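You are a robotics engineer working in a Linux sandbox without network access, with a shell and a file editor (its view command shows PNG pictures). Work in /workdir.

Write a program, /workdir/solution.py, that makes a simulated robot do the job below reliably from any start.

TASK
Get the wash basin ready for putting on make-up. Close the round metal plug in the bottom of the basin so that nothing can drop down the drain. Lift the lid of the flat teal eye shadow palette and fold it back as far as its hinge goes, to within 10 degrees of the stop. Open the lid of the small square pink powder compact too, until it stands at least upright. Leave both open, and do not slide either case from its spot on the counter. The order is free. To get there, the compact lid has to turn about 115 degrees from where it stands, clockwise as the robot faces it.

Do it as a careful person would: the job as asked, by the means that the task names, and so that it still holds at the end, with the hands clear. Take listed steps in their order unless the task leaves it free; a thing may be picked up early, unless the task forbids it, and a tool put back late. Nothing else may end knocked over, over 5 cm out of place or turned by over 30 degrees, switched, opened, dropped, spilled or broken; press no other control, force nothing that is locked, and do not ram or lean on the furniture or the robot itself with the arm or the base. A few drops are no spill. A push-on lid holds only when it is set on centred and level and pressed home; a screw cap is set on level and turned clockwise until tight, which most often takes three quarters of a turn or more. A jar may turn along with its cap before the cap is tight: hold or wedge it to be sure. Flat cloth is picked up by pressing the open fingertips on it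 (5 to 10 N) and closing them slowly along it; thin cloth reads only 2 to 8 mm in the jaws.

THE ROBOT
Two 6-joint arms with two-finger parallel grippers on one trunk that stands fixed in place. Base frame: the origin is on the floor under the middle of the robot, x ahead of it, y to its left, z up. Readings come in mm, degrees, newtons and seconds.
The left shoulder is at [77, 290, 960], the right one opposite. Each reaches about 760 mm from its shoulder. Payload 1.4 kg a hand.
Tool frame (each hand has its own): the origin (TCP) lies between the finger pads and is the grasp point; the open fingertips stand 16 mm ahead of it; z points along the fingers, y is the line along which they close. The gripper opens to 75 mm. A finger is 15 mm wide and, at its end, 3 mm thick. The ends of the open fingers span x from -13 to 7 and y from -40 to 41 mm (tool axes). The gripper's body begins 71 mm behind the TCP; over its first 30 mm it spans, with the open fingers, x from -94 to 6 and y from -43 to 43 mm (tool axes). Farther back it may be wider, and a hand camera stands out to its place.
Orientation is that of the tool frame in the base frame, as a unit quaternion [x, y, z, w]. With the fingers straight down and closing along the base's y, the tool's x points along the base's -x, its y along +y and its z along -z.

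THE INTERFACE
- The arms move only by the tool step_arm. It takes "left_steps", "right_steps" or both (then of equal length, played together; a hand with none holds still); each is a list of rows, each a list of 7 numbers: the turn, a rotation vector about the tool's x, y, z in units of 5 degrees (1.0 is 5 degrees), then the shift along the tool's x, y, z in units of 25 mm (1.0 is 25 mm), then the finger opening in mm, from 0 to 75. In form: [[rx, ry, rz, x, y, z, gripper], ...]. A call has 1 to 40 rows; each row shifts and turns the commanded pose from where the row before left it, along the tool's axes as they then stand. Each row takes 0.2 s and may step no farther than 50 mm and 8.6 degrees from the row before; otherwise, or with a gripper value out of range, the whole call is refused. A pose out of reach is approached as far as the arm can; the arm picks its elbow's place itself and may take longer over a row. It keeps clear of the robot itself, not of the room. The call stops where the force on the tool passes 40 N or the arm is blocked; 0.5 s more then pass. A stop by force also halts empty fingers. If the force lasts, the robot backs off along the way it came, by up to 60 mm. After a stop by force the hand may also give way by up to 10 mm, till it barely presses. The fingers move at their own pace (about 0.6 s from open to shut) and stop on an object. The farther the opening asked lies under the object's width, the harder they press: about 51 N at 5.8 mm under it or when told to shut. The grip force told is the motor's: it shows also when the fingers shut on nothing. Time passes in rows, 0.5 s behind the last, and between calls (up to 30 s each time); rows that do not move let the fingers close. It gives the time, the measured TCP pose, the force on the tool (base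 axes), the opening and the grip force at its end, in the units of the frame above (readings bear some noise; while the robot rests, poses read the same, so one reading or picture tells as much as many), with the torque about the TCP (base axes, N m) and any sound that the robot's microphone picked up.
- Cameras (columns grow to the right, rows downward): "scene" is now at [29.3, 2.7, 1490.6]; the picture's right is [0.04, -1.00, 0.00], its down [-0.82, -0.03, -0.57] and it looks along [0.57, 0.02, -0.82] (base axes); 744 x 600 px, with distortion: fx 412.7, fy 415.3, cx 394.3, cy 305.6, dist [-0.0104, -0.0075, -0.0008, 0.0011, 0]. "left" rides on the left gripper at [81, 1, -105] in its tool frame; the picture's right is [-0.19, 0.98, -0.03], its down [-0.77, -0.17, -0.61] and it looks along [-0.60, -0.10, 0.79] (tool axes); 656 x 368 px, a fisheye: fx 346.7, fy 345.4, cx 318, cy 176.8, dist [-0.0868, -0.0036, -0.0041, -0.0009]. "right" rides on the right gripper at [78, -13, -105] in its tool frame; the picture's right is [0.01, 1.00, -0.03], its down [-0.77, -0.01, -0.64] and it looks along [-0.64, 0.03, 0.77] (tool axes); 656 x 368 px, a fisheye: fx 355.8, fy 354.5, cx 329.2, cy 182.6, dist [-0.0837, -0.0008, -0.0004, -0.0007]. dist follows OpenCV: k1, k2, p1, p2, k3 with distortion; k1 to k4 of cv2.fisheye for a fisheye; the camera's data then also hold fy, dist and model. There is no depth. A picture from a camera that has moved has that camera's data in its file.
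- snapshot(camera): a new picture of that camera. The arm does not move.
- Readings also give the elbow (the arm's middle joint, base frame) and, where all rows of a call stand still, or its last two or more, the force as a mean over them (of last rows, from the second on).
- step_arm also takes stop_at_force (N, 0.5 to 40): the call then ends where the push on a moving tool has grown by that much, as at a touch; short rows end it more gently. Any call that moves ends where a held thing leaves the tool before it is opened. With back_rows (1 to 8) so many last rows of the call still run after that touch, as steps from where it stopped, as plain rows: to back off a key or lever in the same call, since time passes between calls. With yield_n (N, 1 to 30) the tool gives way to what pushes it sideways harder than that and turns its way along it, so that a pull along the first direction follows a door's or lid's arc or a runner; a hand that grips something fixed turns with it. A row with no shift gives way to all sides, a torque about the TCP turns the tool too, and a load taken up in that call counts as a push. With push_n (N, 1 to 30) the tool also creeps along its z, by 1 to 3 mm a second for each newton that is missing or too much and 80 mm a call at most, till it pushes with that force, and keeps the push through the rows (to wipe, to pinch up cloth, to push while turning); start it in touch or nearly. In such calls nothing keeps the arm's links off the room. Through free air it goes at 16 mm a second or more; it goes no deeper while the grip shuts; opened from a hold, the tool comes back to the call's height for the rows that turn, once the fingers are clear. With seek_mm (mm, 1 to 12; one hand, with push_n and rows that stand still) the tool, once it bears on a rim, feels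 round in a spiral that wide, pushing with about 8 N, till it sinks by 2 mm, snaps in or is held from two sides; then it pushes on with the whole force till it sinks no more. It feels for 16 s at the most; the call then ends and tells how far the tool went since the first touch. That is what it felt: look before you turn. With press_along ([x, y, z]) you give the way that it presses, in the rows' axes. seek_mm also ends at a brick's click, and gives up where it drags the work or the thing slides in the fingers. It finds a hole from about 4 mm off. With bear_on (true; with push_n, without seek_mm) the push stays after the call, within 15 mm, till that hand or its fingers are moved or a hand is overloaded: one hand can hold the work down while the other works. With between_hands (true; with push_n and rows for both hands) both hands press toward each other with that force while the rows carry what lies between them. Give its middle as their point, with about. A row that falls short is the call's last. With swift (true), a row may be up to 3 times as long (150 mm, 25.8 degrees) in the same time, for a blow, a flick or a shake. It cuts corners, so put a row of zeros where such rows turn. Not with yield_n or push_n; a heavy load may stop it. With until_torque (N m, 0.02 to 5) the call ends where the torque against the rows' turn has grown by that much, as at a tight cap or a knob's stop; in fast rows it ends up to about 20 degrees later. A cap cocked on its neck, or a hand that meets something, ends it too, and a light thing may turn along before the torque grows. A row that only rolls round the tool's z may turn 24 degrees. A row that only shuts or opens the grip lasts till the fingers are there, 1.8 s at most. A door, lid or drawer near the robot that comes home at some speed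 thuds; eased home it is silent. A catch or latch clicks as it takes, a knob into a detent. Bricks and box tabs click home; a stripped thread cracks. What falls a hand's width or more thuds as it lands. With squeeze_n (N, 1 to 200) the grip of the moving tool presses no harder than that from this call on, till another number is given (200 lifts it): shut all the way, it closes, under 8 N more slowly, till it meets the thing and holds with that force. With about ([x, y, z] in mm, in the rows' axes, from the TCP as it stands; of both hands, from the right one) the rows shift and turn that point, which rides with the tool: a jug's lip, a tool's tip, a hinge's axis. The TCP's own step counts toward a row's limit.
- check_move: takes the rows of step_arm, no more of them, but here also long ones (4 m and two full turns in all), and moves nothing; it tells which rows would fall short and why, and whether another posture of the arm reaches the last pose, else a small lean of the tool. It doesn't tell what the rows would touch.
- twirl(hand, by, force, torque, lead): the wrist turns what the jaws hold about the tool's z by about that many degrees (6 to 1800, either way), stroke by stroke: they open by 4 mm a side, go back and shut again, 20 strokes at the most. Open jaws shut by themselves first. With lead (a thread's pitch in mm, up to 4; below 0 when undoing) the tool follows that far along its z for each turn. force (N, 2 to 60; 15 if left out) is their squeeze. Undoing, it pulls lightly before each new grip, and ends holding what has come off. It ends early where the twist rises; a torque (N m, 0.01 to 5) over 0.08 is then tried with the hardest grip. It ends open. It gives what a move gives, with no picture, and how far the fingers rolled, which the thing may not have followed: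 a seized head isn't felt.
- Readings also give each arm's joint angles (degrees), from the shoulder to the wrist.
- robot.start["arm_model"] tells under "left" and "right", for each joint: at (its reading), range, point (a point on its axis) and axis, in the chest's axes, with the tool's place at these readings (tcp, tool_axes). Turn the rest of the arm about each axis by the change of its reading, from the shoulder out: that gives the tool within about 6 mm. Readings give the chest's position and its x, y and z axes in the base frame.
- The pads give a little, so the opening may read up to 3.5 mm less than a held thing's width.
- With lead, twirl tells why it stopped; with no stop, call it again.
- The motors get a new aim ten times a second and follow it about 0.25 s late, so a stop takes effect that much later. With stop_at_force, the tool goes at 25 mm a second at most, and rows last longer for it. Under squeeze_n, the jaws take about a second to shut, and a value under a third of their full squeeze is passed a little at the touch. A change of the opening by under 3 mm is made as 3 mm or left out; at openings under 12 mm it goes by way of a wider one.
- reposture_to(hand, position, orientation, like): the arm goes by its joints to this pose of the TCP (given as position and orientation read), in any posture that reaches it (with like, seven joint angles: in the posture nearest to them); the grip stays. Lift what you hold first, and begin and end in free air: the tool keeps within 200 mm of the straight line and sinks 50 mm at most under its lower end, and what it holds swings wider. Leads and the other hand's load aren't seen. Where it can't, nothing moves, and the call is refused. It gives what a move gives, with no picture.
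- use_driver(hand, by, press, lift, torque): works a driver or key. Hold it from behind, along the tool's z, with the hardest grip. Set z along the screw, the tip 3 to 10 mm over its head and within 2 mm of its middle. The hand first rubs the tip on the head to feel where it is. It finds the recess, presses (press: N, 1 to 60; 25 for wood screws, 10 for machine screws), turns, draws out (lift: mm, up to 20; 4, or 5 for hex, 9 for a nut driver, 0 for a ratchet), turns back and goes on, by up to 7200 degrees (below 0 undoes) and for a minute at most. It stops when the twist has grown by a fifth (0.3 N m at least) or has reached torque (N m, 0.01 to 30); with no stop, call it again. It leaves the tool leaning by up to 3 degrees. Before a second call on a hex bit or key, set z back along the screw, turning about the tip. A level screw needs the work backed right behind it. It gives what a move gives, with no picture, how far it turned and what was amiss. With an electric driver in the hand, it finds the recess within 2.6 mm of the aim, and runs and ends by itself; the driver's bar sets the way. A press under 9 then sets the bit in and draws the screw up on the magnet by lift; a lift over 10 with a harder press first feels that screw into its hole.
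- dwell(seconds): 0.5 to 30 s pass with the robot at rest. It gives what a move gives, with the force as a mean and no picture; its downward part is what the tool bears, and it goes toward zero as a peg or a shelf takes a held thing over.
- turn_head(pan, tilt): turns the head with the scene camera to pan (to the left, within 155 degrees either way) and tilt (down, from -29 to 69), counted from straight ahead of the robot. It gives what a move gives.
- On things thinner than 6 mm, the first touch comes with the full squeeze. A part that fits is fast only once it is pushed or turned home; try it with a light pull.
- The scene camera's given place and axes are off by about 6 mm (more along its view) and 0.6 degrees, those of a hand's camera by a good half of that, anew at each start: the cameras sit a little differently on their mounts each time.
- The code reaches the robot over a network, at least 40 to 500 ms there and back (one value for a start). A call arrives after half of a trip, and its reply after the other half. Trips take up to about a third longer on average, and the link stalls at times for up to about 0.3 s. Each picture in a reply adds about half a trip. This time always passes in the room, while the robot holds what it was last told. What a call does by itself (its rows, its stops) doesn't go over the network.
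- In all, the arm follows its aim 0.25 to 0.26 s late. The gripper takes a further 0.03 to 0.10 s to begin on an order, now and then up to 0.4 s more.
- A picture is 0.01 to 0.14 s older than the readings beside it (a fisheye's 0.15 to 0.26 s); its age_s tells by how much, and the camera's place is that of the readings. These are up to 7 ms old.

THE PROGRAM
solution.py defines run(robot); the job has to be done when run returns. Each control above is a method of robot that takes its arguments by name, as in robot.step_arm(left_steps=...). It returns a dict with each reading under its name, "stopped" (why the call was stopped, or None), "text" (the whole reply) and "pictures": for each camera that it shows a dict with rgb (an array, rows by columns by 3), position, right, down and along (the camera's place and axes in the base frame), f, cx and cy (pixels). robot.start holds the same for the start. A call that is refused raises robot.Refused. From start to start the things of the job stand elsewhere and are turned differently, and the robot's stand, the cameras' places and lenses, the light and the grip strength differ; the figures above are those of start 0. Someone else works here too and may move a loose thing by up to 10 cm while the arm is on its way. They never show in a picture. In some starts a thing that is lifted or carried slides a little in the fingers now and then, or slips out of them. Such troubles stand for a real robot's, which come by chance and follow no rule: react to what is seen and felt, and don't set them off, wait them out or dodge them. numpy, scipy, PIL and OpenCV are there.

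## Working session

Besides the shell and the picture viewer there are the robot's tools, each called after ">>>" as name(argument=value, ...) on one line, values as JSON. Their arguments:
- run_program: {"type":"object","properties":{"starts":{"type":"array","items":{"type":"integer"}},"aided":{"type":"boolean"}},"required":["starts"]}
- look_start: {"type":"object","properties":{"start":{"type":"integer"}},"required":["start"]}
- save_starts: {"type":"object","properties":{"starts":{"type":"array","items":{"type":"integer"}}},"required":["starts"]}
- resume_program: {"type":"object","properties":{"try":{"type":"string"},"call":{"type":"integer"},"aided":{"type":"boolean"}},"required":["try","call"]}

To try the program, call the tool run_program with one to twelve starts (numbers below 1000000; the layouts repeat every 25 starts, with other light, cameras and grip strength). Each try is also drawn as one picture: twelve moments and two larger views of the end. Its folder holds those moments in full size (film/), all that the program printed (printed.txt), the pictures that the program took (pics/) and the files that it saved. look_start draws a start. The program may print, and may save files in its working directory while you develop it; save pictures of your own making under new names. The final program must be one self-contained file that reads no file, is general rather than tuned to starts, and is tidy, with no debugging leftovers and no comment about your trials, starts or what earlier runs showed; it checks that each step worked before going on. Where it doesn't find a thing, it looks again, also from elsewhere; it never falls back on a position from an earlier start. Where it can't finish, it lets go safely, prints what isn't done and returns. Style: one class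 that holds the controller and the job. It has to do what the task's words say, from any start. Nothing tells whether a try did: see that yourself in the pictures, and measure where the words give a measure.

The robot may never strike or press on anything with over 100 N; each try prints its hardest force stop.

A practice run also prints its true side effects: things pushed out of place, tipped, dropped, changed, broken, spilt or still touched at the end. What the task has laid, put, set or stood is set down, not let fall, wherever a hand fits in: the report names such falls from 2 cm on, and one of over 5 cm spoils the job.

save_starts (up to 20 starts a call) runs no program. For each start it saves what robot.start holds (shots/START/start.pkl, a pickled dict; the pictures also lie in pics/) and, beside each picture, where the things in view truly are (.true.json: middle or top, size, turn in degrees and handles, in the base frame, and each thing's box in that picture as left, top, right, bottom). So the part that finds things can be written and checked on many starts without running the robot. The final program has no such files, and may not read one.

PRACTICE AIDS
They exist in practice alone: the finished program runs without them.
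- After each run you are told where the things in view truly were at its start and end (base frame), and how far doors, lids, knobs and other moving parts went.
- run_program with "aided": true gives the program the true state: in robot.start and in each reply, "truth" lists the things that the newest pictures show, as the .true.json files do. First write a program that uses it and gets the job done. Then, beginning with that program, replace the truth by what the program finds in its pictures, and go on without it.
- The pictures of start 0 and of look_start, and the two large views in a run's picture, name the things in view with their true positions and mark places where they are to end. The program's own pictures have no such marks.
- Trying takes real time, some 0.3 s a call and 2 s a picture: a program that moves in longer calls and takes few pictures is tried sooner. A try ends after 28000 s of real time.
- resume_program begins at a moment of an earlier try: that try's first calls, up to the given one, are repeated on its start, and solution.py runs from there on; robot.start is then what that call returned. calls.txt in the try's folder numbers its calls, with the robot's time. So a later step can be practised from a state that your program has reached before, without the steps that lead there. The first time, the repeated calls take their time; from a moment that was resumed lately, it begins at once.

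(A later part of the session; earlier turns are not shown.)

```bash
cd /workdir && ls src dev runs | head -120 && wc -l src/*.py
```

```text
dev:
a1.py
a2.py
a3.py
c.png
c1.py
cal.py
cam.py
crop.py
e1.py
e10.py
e11.py
e12.py
e13.py
e14.py
e15.py
e16.py
e17.py
e18.py
e2.py
e3.py
e4.py
e5.py
e6.py
e7.py
e8.py
e9.py
ed.py
fits.py
geo.py
j1.py
j2.py
j3.py
j4.py
j5.py
j6.py
j7.py
j8.py
k1.py
kin.py
l2.py
last
lay.png
lay.py
lays.py
lg.py
lg2.py
lib0.py
lib1.py
lib2.py
m0.png
m1.png
m2.png
m3.png
mk
mont.py
ms.py
o1.py
o10.py
o11.py
o12.py
o2.py
o3.py
o4.py
o5.py
o6.py
o7.py
o8.py
o9.py
p1.py
pl.py
pl2.py
pl3.py
q.py
q2.py
sc.py
sc2.py
sc3.py
scenes.pkl
sol_067.py
summ.py
t.png
t1.png
t2.png
t_left.png
t_right.png
tile.py
tips.py
tr
vis0.py
vw.py
w1.py

runs:
002_start1
004_start0
005_start0
006_start0
007_start0
008_start0
009_start20
010_start20
011_start20
012_start20
013_start20
014_start20
015_start20
016_start20
017_start20
018_start20
019_start20
020_start20
021_start20
022_start20
023_start17
024_start3
025_start5
026_start5
027_start23
028_start23
  134 src/a_head.py
  371 src/b_view.py
  113 src/b_ways.py
  238 src/c_robot.py
   83 src/d_job.py
   82 src/dbg.py
  262 src/e_case.py
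   54 src/f_plug.py
  137 src/g_run.py
 1474 total
```

```bash
cd /workdir && cat src/a_head.py src/b_ways.py
```

```text
"""Closes the basin's plug and opens the eye shadow palette and the powder compact.

Lengths are in mm, angles in degrees, poses are 4 x 4 matrices. A case's frame lies in the middle
of its underside: x along the hinge, y toward the tab, z up.
"""
from itertools import product
from types import SimpleNamespace

import cv2
import numpy as np
from scipy.optimize import least_squares
from scipy.spatial.transform import Rotation

X, Y, Z = np.eye(3)
ORIGIN = np.zeros(3)
HANDS = ("left", "right")
OTHER = {"left": "right", "right": "left"}
MIRROR = {"left": -1, "right": 1}
JOINT_RANGE = np.array([[-148, 173], [-88, 118], [2, 175], [-88, 88], [2, 178], [-118, 118]], float)
STRAIGHT_ELBOW = 13.8
JOINT_PLAY = np.array([0.17, 0.75, 0.18, 0.1, 0.06, 0.15])  # half the dead band that friction makes
JOINT_STIFFNESS = np.array([80, 80, 80, 10, 10, 10]) * 1000.0  # N mm per radian
MOST_LEAD = np.array([1.8, 2.6, 3, 2.8, 2, 2])
PARKED = np.array([12, -32, 97, 10, 70, 0.0])
TIP, EYE = np.array([0, 0, 16.0]), np.array([85, 0, -108.0])
# Spheres (x, y, z, radius) round the gripper's body, the wrist and the camera, in the tool frame.
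HAND_SPHERES = np.array([[x, y, z, 14] for x, z in ((-76, -72), (-8, -48), (-16, -76)) for y in (-46, 46)]
                        + [[-44, 0, -122, 32], [-44, 0, -166, 42], [42, 0, -112, 16], [*EYE, 22]], float)
FINGER_SPHERES = np.array([[x, y, z, r] for x, z, r in ((-3, 2, 14), (-22, -32, 24)) for y in (-38, 38)], float)
FINGER_SHAPE = np.array([[6, 0, 16], [-5, 0, 16], [-85, 0, -71], [6, 0, -71.0]])


def unit(v):
    return np.asarray(v, float) / np.linalg.norm(v, axis=-1, keepdims=True)


def pose(position=ORIGIN, rotation=np.eye(3)):
    result = np.eye(4)
    result[:3, :3], result[:3, 3] = rotation, position
    return result


def turn(axis, degrees, about=ORIGIN):
    rotation = Rotation.from_rotvec(unit(axis) * np.radians(degrees)).as_matrix()
    return pose(about - rotation @ about, rotation)


def axes(z, x):
    """Rotation with this z axis and an x axis as near as can be to the one given."""
    z = unit(z)
    x = unit(x - z * (x @ z))
    return np.column_stack([x, np.cross(z, x), z])


def apply(frame, points):
    return np.asarray(points, float) @ frame[:3, :3].T + frame[:3, 3]


def inverse(frame):
    return pose(-frame[:3, :3].T @ frame[:3, 3], frame[:3, :3].T)


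def twist(frame):
    """The rotation vector of a pose, in degrees."""
    return np.degrees(Rotation.from_matrix(frame[:3, :3]).as_rotvec())


def nudge(x, about=ORIGIN):
    """Pose that turns by the rotation vector x[3:6] about a point and shifts by x[:3]."""
    rotation = Rotation.from_rotvec(np.radians(x[3:6])).as_matrix()
    return pose(x[:3] + about - rotation @ about, rotation)


def spin(index, radians):
    """Rotation about the x, y or z axis."""
    c, s = np.cos(radians), np.sin(radians)
    i, j = (index + 1) % 3, (index + 2) % 3
    result = np.eye(3)
    result[i, i], result[j, j], result[j, i], result[i, j] = c, c, s, -s
    return result


def from_box(points, low, high):
    return np.linalg.norm(np.maximum(0, np.maximum(np.subtract(low, points), points - high)), axis=-1)


def sphere_gap(first, second):
    return (np.linalg.norm(first[0][:, None] - second[0], axis=-1) - first[1][:, None] - second[1]).min()


WRIST_TO_TOOL = pose([166.3, 0, -44], spin(1, np.pi / 2))


def shoulder(hand):
    return np.array([60, -300 * MIRROR[hand], 960.0])


def chain(hand, joints):
    """Forward kinematics: the tool's pose, and a point on and the axis of each joint."""
    s, q = MIRROR[hand], np.radians(joints)
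    links = (([0, 0, 0], 2, s, 0), ([20, 0, 0], 1, 1, 0), ([0, 0, 264], 1, 1, np.pi / 2),
             ([245, 0, 60], 1, 1, 0), ([74, 0, 0], 2, -s, np.pi / 2), ([0, 0, 0], 0, s, 0))
    point, rotation, points, directions = shoulder(hand), np.eye(3), [], []
    for angle, (offset, index, sign, zero) in zip(q, links):
        point = point + rotation @ offset
        points.append(point)
        directions.append(sign * rotation[:, index])
        rotation = rotation @ spin(index, sign * (angle - zero))
    return pose(point, rotation) @ WRIST_TO_TOOL, np.array(points), np.array(directions)


def joints_for(hand, tool):
    """Inverse kinematics; the farther a pose lies out of reach, the more the elbow comes out overstretched."""
    s, wrist = MIRROR[hand], tool @ inverse(WRIST_TO_TOOL)
    w = wrist[:3, 3] - shoulder(hand)
    yaw = np.arctan2(w[1], w[0])
    local = spin(2, -yaw) @ wrist[:3, :3]
    pitch, swing = np.arctan2(-local[2, 0], local[0, 0]), np.arcsin(np.clip(local[1, 0], -1, 1))
    rest = (spin(1, pitch) @ spin(2, swing)).T @ local
    out, up = np.hypot(w[0], w[1]) - 20 - 74 * np.cos(pitch), w[2] + 74 * np.sin(pitch)
    upper, fore = 264, np.hypot(245, 60)
    cosine = (out ** 2 + up ** 2 - upper ** 2 - fore ** 2) / (2 * upper * fore)
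    bend = np.arccos(max(cosine, -1)) if cosine < 1 else -min(np.arccosh(cosine), 1.5)
    lift = np.arctan2(out, up) - np.arctan2(fore * np.sin(bend), upper + fore * np.cos(bend))
    elbow = bend + np.arctan2(60, 245)
    return np.degrees([s * yaw, lift, elbow, pitch - lift - elbow + np.pi / 2, np.pi / 2 - s * swing,
                       s * np.arctan2(rest[2, 1], rest[1, 1])])


def jacobian(hand, joints, point):
    """Motion of a tool point (mm per radian) and turn of the tool, for each joint."""
    tool, points, directions = chain(hand, joints)
    return np.vstack([np.cross(directions, apply(tool, point) - points).T, directions.T])



AJAR, TIPPED = 60, 4
OPEN_ENOUGH = {"palette": 108, "compact": 94}


def case_spheres(case):
    """Spheres (x, y, z, radius) that cover a case."""
    width, depth = CASE_SIZE[case.kind]
    base = np.array(list(product(np.linspace(12 - width / 2, width / 2 - 12, 4), (12 - depth / 2, depth / 2 - 12), [10]))) * case.scale
    return np.c_[apply(case.frame, np.vstack([base, apply(lid_swing(case, case.lid), base)])), np.full(16, 18)]


def finger_gap(first, second):
    """Distance between the fingers of two tool poses, as seen along the case's depth."""
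    if abs(first[:3, 1] @ second[:3, 1]) < 0.5:
        return np.inf
    shapes = [apply(tool, FINGER_SHAPE)[:, [0, 2]] for tool in (first, second)]
    normals = unit(np.vstack([np.roll(shape, 1, 0) - shape for shape in shapes])) @ [[0, 1], [-1, 0]]
    a, b = (shape @ normals.T for shape in shapes)
    return np.maximum(a.min(0) - b.max(0), b.min(0) - a.max(0)).max()


def edge_grip(case, x, lean, side, depth, up=1, roll=0, across=Y):
    """A pinch on two opposite edges of the shut case, from above (up = 1) or from below.

    With a roll above 0 the rear finger reaches deeper; depth is that of the other one. Where the
    jaws barely fit, the way brings the deeper finger to its edge first.
    """
    length = CASE_SIZE[case.kind] @ across[:2]
    span = length + TAB_LENGTH * (up > 0 and abs(x) < 5) * across[1]
    spare, along, lead = 75 - span * case.scale, np.cross(across, Z), -1 if roll < 0 else 1
    full, edge = depth + span * np.sin(np.radians(abs(roll))), case.scale * (length / 2 if lead > 0 else span - length / 2)

    def stage(sunk, gap, tilt):
        tip = x * along - lead * (edge + gap) * across + (LID_TOP * case.scale * (up > 0) - up * sunk) * Z
        return turn(along, up * tilt, tip) @ astride(tip + 37.5 * lead * across, lean, side, up, across)

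    way = [stage(-14, spare / 2, roll), stage(full, spare / 2, roll)]
    if spare < 12:
        way[:1] = [stage(-10, 4, 11 * lead), stage(8, 3.5, 11 * lead), stage(8, -1.5, 11 * lead), stage(max(full, 10), -1.5, roll)]
    tab = apply(inverse(way[-1]), list(product((-7.5, 7.5), [0], (13, 17))))[:, [0, 2]].tolist()
    grazes = span == length and max(cv2.pointPolygonTest(np.float32(FINGER_SHAPE[:, [0, 2]]), p, True) for p in tab) > -4
    part = lid_swing(case, case.lid * (up > 0))
    return SimpleNamespace(way=part @ way, frame=part @ way[-1], later=[], normal=up * part[:3, 2], rise=25, span=span,
                           opening=75, part="lid" if up > 0 else "base", lid=case.lid,
                           cost=0.1 * abs(lean) + 0.15 * abs(x) + 100 * grazes * across[1])


def face_grip(case, x, lean, side, lid):
    """A pinch on both faces of the lid when it stands at this angle."""
    front = CASE_SIZE[case.kind][1] * case.scale / 2
    edge = lid_swing(case, lid) @ pose([x, front, (HINGE_HEIGHT + LID_TOP) * case.scale / 2], spin(0, -np.pi / 2))
    way = [edge @ astride(-0.7 * front * Z, lean, side) @ pose(back * unit(EYE - TIP)) for back in (25, 0)]
    return SimpleNamespace(way=way, frame=way[-1], later=[], normal=edge[:3, 2], rise=-10, span=LID_TOP - HINGE_HEIGHT,
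                           opening=40, part="faces", lid=lid, place=(x, lean, side), cost=0.1 * abs(lean) + 0.3 * abs(x))


def clamped(held, swing):
    """A case in the tool's frame with its lid flat between the jaws, and the changes still open to it."""
    lid = lid_swing(held, held.lid)
    normal = (held.frame @ lid)[:3, 2]
    frame = nudge(np.r_[ORIGIN, np.degrees(np.cross(normal, Y) * np.sign(normal[1]))]) @ held.frame
    frame[1, 3] -= apply(frame @ lid, Z * (HINGE_HEIGHT + LID_TOP) * held.scale / 2)[1]

    def about(axis, point):
        return np.r_[np.radians(np.cross(axis, Z * BASE_TOP - point)), axis]

    pinch, spread = inverse(frame)[:3, 3], np.zeros((7, 7))
    spread[:3, :3] = lid[:3, :3] * [3, 3, 0.7]
    spread[:6, 3:6] = np.transpose([about(axis, pinch) for axis in (lid[:3, :3] * [0.5, 0.5, 2]).T])
    spread[:, 6] = np.r_[about(-swing * X, hinge(held)), swing]
    return changed(held, frame=frame), spread


def standing(case, stance, droop):
    """The motion that stands the case's lid at an angle to the counter, the base hanging down to its front edge."""
    front = Y * CASE_SIZE[case.kind][1] * case.scale / 2
    return turn(X, -droop, front) @ lid_swing(case, stance + droop - case.lid)


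def lid_spread(case, x, lean, side, stance):
    """Shut fingertips that go in just over the base. As they part, one turns the lid back and the other keeps the base down."""
    rotation = face_grip(case, x, lean, side, stance).frame[:3, :3]
    end, slant = np.radians([STOP + 4 if case.kind == "palette" else STOP - 3, stance])
    sides = np.cos([end - slant, slant]) / np.sin(end)
    span = min(80, (CASE_SIZE[case.kind][1] * case.scale - 7) / sides.max())
    apart = spin(0, slant)[:, 2]
    tip = hinge(case) + [x, span * sides[0], 1.5 + 5.5 * abs(rotation[2, 0])] + 3 * apart
    frame = pose(tip, rotation) @ pose(-TIP)
    before = pose(12 * Z) @ frame
    return SimpleNamespace(way=[before @ pose(25 * unit(EYE - TIP)), before, frame], frame=frame, normal=Z, rise=10,
                           later=[pose(share * (span - 6) / 2 * apart) @ frame for share in (0.35, 0.7, 1)],
                           opening=0, part="none", cost=0.1 * abs(lean) + 0.3 * abs(x) + 0.7 * abs(stance - 56))


def fingertip_stroke(rotation, start, end, cost):
    """Shut fingertips that come down on a point of the shut lid and draw it to another."""
    frame = pose(start + 4 * abs(rotation[2, 0]) * Z, rotation) @ pose(-TIP)
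    return SimpleNamespace(way=[pose(16 * Z) @ frame], frame=frame, later=[pose(end - start) @ frame], normal=Z, rise=20,
                           opening=0, part="none", cost=cost)


def stand_off(case, grip):
    """The pose before a grip's way in from which the camera sees the whole case, the fingers well clear of it."""
    start = grip.way[0]
    shifts = np.array(list(product(range(-60, 161, 10), [0], range(-160, 1, 10))), float)
    shifts = shifts[shifts @ start[:3, :3].T @ grip.normal >= grip.rise]
    points = apply(inverse(start), case_spheres(changed(case, frame=np.eye(4)))[:, :3]) - shifts[:, None]
    bearings = np.degrees(np.arctan2(EYE[0] - points[..., 0], points[..., 2] - EYE[2]))
    hidden = np.maximum(0, np.abs(bearings - 38) - 18).mean(1)
    near = np.maximum(0, 65 - np.linalg.norm((points - TIP)[..., ::2], axis=-1).min(1))
    return start @ pose(shifts[np.argmin(40 * hidden + 10 * near + np.linalg.norm(shifts, axis=1))])
```

```bash
cd /workdir && cat src/c_robot.py src/d_job.py
```

```text
class LidMisjudged(RuntimeError):
    """A look has shown the lid at another angle than was planned for."""


class Basin:
    """The controller and the job."""

    def __init__(self, robot):
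        self.robot = robot
        self.state = dict(robot.start)
        self.aim = {hand: self.tool(hand) for hand in HANDS}
        self.opening = {hand: 75.0 for hand in HANDS}
        self.way = {hand: np.zeros(6) for hand in HANDS}
        self.mount = {}
        self.held = {}
        self.seen = self.first_view = self.untouched = self.room = None
        self.bottle_front = 20
        self.homes = {}
        self.lids = {}
        self.exits = {}
        self.chance = np.random.default_rng(0)

    # ---- readings

    def tool(self, hand):
        return pose(self.state[hand + "_position"], Rotation.from_quat(self.state[hand + "_orientation"]).as_matrix())

    def joints(self, hand):
        read = np.delete(self.state[hand + "_joint angles"], 2)
        return read + np.clip(joints_for(hand, self.tool(hand)) - read, -0.3, 0.3) / 3

    def width(self, hand):
        return self.state[hand + "_gripper_width"]

    def lag(self, hand):
        """How far each joint stays behind its aim."""
        return joints_for(hand, self.aim[hand]) - self.joints(hand)

    def check_holds(self):
        lost = [self.held.pop(hand) for hand, held in list(self.held.items()) if self.width(hand) < 0.6 * held.width]
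        if lost:
            raise RuntimeError(f"the {lost[0].kind} has slipped from a hand")

    def look(self, name):
        self.state.update(self.robot.snapshot(camera=name))
        shot = self.state["pictures"][name]
        u, _, v = np.linalg.svd(np.column_stack([shot["right"], shot["down"], shot["along"]]))
        camera = self.tool(name) @ self.mount[name] if name in self.mount else pose(shot["position"], u @ v)
        matrix = np.array([[shot["f"], 0, shot["cx"]], [0, shot["fy"], shot["cy"]], [0, 0, 1]])
        self.seen = SimpleNamespace(rgb=np.asarray(shot["rgb"], np.float32), camera=camera, matrix=matrix,
                                    dist=np.array(shot["dist"], float), fisheye=shot["model"] == "fisheye")
        return self.seen

    # ---- motion

    def follow(self, paths, **options):
        """Plays a list of poses for each hand named. Returns why it stopped early, or None."""
        count = max(len(path) for path in paths.values())
        for first in range(0, count, 40):
            steps, aims = {}, {}
            for hand, path in paths.items():
                aims[hand], steps[hand + "_steps"] = self.aim[hand], []
                for index in range(first, min(count, first + 40)):
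                    target = path[min(index, len(path) - 1)]
                    change = inverse(aims[hand]) @ target
                    steps[hand + "_steps"].append(np.r_[twist(change) / 5, change[:3, 3] / 25, self.opening[hand]].tolist())
                    turned = joints_for(hand, target) - joints_for(hand, aims[hand])
                    aims[hand], self.way[hand] = target, np.clip(self.way[hand] + turned / JOINT_PLAY, -1, 1)
            self.state.update(self.robot.step_arm(**steps, **options))
            self.aim.update(aims)
            reason = self.state["stopped"] or ("out of reach" if "out of reach" in self.state["text"] else None)
            if reason:
                self.aim.update({hand: self.tool(hand) for hand in paths})
            self.check_holds()
            if reason:
                return reason
        return None

    def line(self, hand, *targets, mm=25, degrees=6):
        """Poses on straight lines from the hand's aim through the targets."""
        start, path = self.aim[hand], []
        for target in targets:
            shift, spun = target[:3, 3] - start[:3, 3], twist(target @ inverse(start))
            count = int(max(np.linalg.norm(shift) / mm, np.linalg.norm(spun) / degrees)) + 1
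            path += [nudge(np.r_[shift, spun] * step / count, start[:3, 3]) @ start for step in range(1, count + 1)]
            start = target
        return path

    def sweep(self, hand, *postures):
        """Poses that take the joints evenly from the hand's aim through the postures."""
        start, path = joints_for(hand, self.aim[hand]), []
        for posture in postures:
            count = int(np.abs(posture - start).max() / 5) + 1
            path += [chain(hand, q)[0] for q in np.linspace(start, posture, count + 1)[1:]]
            start = posture
        return self.line(hand, *path, mm=48, degrees=8.4)

    def move(self, hand, *targets, mm=25, degrees=6, **options):
        return self.follow({hand: self.line(hand, *targets, mm=mm, degrees=degrees)}, **options)

    def grip(self, hand, opening, **options):
        self.opening[hand] = float(opening)
        self.follow({hand: [self.aim[hand]] * 2}, **options)
        return self.width(hand)

    @staticmethod
    def loaded(hand, tool, force):
        """The aim at which the soft arm, staying in this pose, exerts a force with its fingertips."""
        q = joints_for(hand, tool)
        return chain(hand, q + np.degrees(force @ jacobian(hand, q, TIP)[:3] / JOINT_STIFFNESS))[0]

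    def settle(self, hand, target, point=TIP, tries=4, within=1.5, mm=8):
        """Brings a tool point to its place in the target pose, leaving the last millimetres to the light joints."""
        goal, wanted = apply(target, point), self.posture(hand, target, point)
        for _ in range(tries):
            q, here = self.joints(hand), apply(self.tool(hand), point)
            change = wanted - q
            coarse = np.linalg.norm(goal - here) > 9 or abs(change[1:4].sum()) > 3.5 or np.abs(change[[0, 4, 5]]).max() > 4
            change *= np.abs(change) > ([0.35, 0.5, 0, 0, 0, 0.4] if coarse else [0.5, 90, 90, 90, 0, 0.6])
            rest = goal - here - apply(chain(hand, q + change)[0], point) + apply(chain(hand, q)[0], point)
            light = np.radians(jacobian(hand, q + change, point)[:3]) * [0, 0, 1, 1, 1, 0]
            change += light.T @ np.linalg.solve(light @ light.T + 0.3 * np.eye(3), rest - 0.3 * (not coarse) * (goal - here))
            lead = self.lag(hand) + JOINT_PLAY * (np.sign(change) - self.way[hand]) * (np.abs(change) > 0.5)
            lead = np.clip(lead, -MOST_LEAD, MOST_LEAD)
            count = int(max(np.linalg.norm(goal - here) / mm, np.abs(change).max() / 4)) + 1
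            postures = [q + lead + change * min(1, step / count) for step in range(1, count + 2)]
            eased = postures[-1] - JOINT_PLAY * np.eye(6)[1] * (np.sign(change[1]) or self.way[hand][1])
            path = [chain(hand, posture)[0] for posture in postures + [eased, eased]]
            if self.move(hand, *path, mm=45) or "leant" in self.state["text"]:
                raise RuntimeError(f"the {hand} arm is in something's way")
            if np.linalg.norm(apply(self.tool(hand), point) - goal) < within:
                return

    # ---- planning

    @staticmethod
    def spheres(hand, posture):
        """Centres and radii of spheres that cover the arm down to the gripper's body."""
        tool, points, directions = chain(hand, posture)
        motor = apply(pose(points[4], axes(-MIRROR[hand] * directions[4], directions[3])), list(product((-17, 17), (-17, 17), [81])))
        centres = np.vstack([apply(tool, HAND_SPHERES[:, :3]), motor, np.linspace(points[2], points[3], 5)])
        return centres, np.r_[HAND_SPHERES[:, 3], [16] * 4, 50, [42] * 4]

    def room_gap(self, points):
        """Distance of points from the robot's table, the walls and the fittings behind the bowl."""
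        p = apply(inverse(self.room), points)
        taps = from_box(p, [60, -115, 0], [220, 60, 95])
        shelf = from_box(p, [135, -270, 215], [220, -85, 440])
        bottle = from_box(p, [self.bottle_front, -250, 0], [220, -155, 185])
        switches = from_box(p, [-290, 315, 360], [-190, 340, 440])
        table = from_box(points, [-200, -520, 880], [200, 520, 922])
        return np.min([340 - p[:, 1], 205 - p[:, 0], taps, shelf, bottle, switches, table], axis=0)

    def clearance(self, hand, posture):
        """The arm's distance from the room; the counter, whose height is seen best, counts as 15 mm lower."""
        centres, radii = self.spheres(hand, posture)
        p = apply(inverse(self.room), centres)
        p[:, 2] += PLUG_DEPTH * np.maximum(0, 1 - (((p[:, :2] - [-22, 10]) / [130, 200]) ** 2).sum(1)) ** 0.75
        counter = from_box(p, [-240, -285, -800], [220, 340, 0])
        return (np.minimum(self.room_gap(centres), 15 + np.where(counter > 0, counter, p[:, 2])) - radii).min()

    @staticmethod
    def slack(posture):
        """Degrees left to the nearest joint limit, or millimetres to the stretched arm."""
        bend = posture[2] - STRAIGHT_ELBOW
        return min((posture - JOINT_RANGE[:, 0]).min(), (JOINT_RANGE[:, 1] - posture).min(), bend * abs(bend) / 51)

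    def posture(self, hand, target, point=TIP):
        """The joints for a pose. Where it is just out of reach, the tool tilts about a point, mostly in the jaws' plane."""
        def tilted(x):
            return joints_for(hand, target @ nudge(np.r_[ORIGIN, x * [0.25, 1, 0.25]], point))

        x = least_squares(lambda x: np.r_[x / 5, max(0, 5 - self.slack(tilted(x)))], ORIGIN).x
        if self.slack(tilted(x)) < 1 or np.linalg.norm(x) > 30:
            raise RuntimeError("a pose is out of reach")
        return tilted(x)

    def viewpoints(self, hand, target, distance=230):
        """Postures from which the hand's camera sees a point, the best first."""
        found = []
        for azimuth, elevation, roll, more in product(range(0, 360, 20), (40, 50, 60, 70), (-60, -30, 0, 30, 60), (0, 60)):
            sight = spin(2, np.radians(azimuth)) @ spin(1, np.radians(elevation)) @ X
            rotation = axes(sight, -Z) @ spin(2, np.radians(roll)) @ spin(1, np.radians(45))
            posture = joints_for(hand, pose(target - (distance + more) * sight - rotation @ EYE, rotation))
            if self.slack(posture) > 6 and self.clearance(hand, posture) > 35:
                found.append((0.15 * abs(roll) + 0.15 * more + 0.05 * abs(posture[5]) - elevation, posture))
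        return [posture for _, posture in sorted(found, key=lambda item: item[0])]

    def tip_spheres(self, hand, posture):
        """Centres and radii of spheres that cover the fingers and what they hold."""
        balls = np.vstack([FINGER_SPHERES] + ([case_spheres(self.held[hand])] if hand in self.held else []))
        return apply(chain(hand, posture)[0], balls[:, :3]), balls[:, 3]

    def route(self, hand, goal):
        """Postures that lead to a goal, by a detour where the room or the other arm is in the way."""
        def parts(side, posture):
            return [np.concatenate(both) for both in zip(self.spheres(side, posture), self.tip_spheres(side, posture))]

        def margins(posture):
            centres, radii = self.tip_spheres(hand, posture)
            free = (np.minimum(self.room_gap(centres), centres[:, 2] - self.room[2, 3] - 70) - radii).min()
            upright = (chain(hand, posture)[0] @ held.frame)[2, 2] if held and held.grip.part == "faces" else 1
            return self.clearance(hand, posture), free, sphere_gap(parts(hand, posture), other), 40 + 50 * upright

        def risk(stations):
            gaps = np.array([margins(q) for a, b in zip(stations, stations[1:]) for q in np.linspace(a, b, 10)])
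            gone = np.cumsum(np.repeat(np.abs(np.diff(stations, axis=0)).max(1), 10) / 9 * (np.arange(len(gaps)) % 10 > 0))[:, None]
            wanted = np.minimum(np.minimum(gaps[0] + 0.5 * gone, gaps[-1] + 0.5 * (gone[-1] - gone)), 40)
            return (wanted - gaps).max()

        held, other = self.held.get(hand), parts(OTHER[hand], self.joints(OTHER[hand]))
        best, least = np.linspace(self.joints(hand), goal, 4), np.inf
        for attempt in range(250):
            trial = best.copy()
            if attempt:
                trial[1:3] += self.chance.uniform() * (self.chance.normal(0, 14, (2, 6)) + self.chance.uniform(0, 0.4) * (PARKED - best[1:3]))
                trial[1:3] = np.clip(trial[1:3], JOINT_RANGE[:, 0] + [14, 14, 25, 14, 14, 14], JOINT_RANGE[:, 1] - 14)
            cost = risk(trial)
            if cost < least - 1:
                best, least = trial, cost
            if least < 4:
                break
        return best[1:]

    def travel(self, hand, goal):
        for _ in range(3):
            if np.abs(goal - self.joints(hand)).max() < 2:
                return
            reason = self.follow({hand: self.sweep(hand, *self.route(hand, goal))})
            if reason and "force" in reason:
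                break
            if not reason:
                # In free air a large lag can only mean that the aim on record has drifted from the robot's own.
                self.aim[hand] = chain(hand, self.joints(hand) + np.clip(self.lag(hand), -MOST_LEAD / 2, MOST_LEAD / 2))[0]
                return
        raise RuntimeError(f"the {hand} arm was stopped on its way")

    # ---- finding things

    def spot(self, kind):
        """Finds a shut case with the head's camera, turning the head and the arms aside if need be."""
        for attempt, pan in enumerate((None, 15, 45, -15)):
            if pan is not None:
                self.state.update(self.robot.turn_head(pan=pan, tilt=52))
            if attempt > 1:
                self.follow({hand: self.sweep(hand, PARKED - [0, 0, 8 * attempt, 0, 0, 0]) for hand in HANDS})
            view = self.look("scene")
            case = spot_case(view, kind, USUAL_COUNTER_HEIGHT)
            if case is not None:
                return changed(case, tab=tab_evidence(view, case))
        raise RuntimeError(f"the {kind} is nowhere to be seen")

    def survey(self):
        """Sets the room's frame: over the plug on the counter's level, x toward the taps."""
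        self.calibrate()
        palette, compact = (self.spot(kind).frame[:3, 3] for kind in CASE_SIZE)
        view = self.first_view = self.seen
        plug, clearness = spot_plug(view, (palette + compact) / 2 - PLUG_DEPTH * Z, 230)
        if clearness < 0.025:
            raise RuntimeError("the plug is nowhere to be seen")
        heading = edge_heading(view, plug + PLUG_DEPTH * Z)
        turns = [spin(2, heading + quarter * np.pi / 2) for quarter in range(4)]
        self.room = pose(plug + PLUG_DEPTH * Z, max(turns, key=lambda r: r[:, 1] @ (palette - compact)))
        self.bottle_front = max(20, apply(inverse(self.room), compact)[0] + 55)

    def calibrate(self):
        """Raises the hands and finds how their cameras sit, from the fingertips against changing backgrounds."""
        views = {hand: [] for hand in HANDS}
        for swing in (60, 45, 30, 15, 0):
            self.follow({hand: self.sweep(hand, PARKED + [0, 0, 0, swing, 0, 0]) for hand in HANDS})
            for hand in HANDS:
                views[hand].append(self.look(hand))
        for hand, (*others, view) in views.items():
            light = np.percentile([each.rgb.max(-1) for each in (*others, view)], 75, axis=0)
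            self.mount[hand] = fit_mount(view, light, inverse(self.tool(hand)) @ view.camera)

    def track(self, name, case, spread, least=0.3, any_lid=False):
        """The case as a new picture shows it; the columns of spread are the changes that are to be expected."""
        view, spread = self.look(name), spread * np.r_[np.ones(6), bool(case.lid)]
        rough = match_case(view, case, spread, any_lid) if case.lid or any_lid or spread.max() > 5 else case
        fit = fit_case(view, rough, np.clip(spread, -5, 5), (5, 3, 3) if rough.lid else (12, 6, 4, 3))
        if fit.support < 0.7 and rough is case:
            other = fit_case(view, match_case(view, case, 2 * spread), spread, (8, 4, 3))
            fit = other if other.miss < fit.miss - 0.15 else fit
        if fit.support < least:
            raise RuntimeError(f"the {name} camera has lost the {case.kind}")
        return fit

    @staticmethod
    def nearer_hand(case):
        return min(HANDS, key=lambda hand: np.linalg.norm(case.frame[:3, 3] - shoulder(hand)))

    def inspect(self, kind):
        """Finds a case and, from close by, the side that bears its tab."""
        case = self.spot(kind)
        centre = apply(case.frame, LID_TOP * Z)
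        hand = self.nearer_hand(case)
        postures, tab = self.viewpoints(hand, centre), case.tab
        for _ in range(4):
            if not postures:
                break
            self.travel(hand, postures[0])
            close = self.track(hand, case, FAR, least=0.5)
            tab = tab + tab_evidence(self.seen, close)
            if np.diff(np.sort(tab))[-1] > 0.12:
                break
            eyes = [apply(chain(hand, q)[0], EYE) for q in postures]
            postures = [q for q, eye in zip(postures, eyes) if np.linalg.norm(eye - eyes[0]) > 50]
        self.travel(hand, PARKED)
        if np.linalg.norm(self.spot(kind).frame[:3, 3] - case.frame[:3, 3]) > 5:
            raise RuntimeError(f"the {kind} has been moved")
        return changed(case, frame=case.frame @ turn(Z, 90 * np.argmax(tab)))

    def from_above(self, case):
        """The case where the head's camera sees it on the counter, with the arms out of the way."""
        for hand in HANDS:
            self.travel(hand, PARKED)
        return self.track("scene", case, ON_COUNTER, least=0.15)
```

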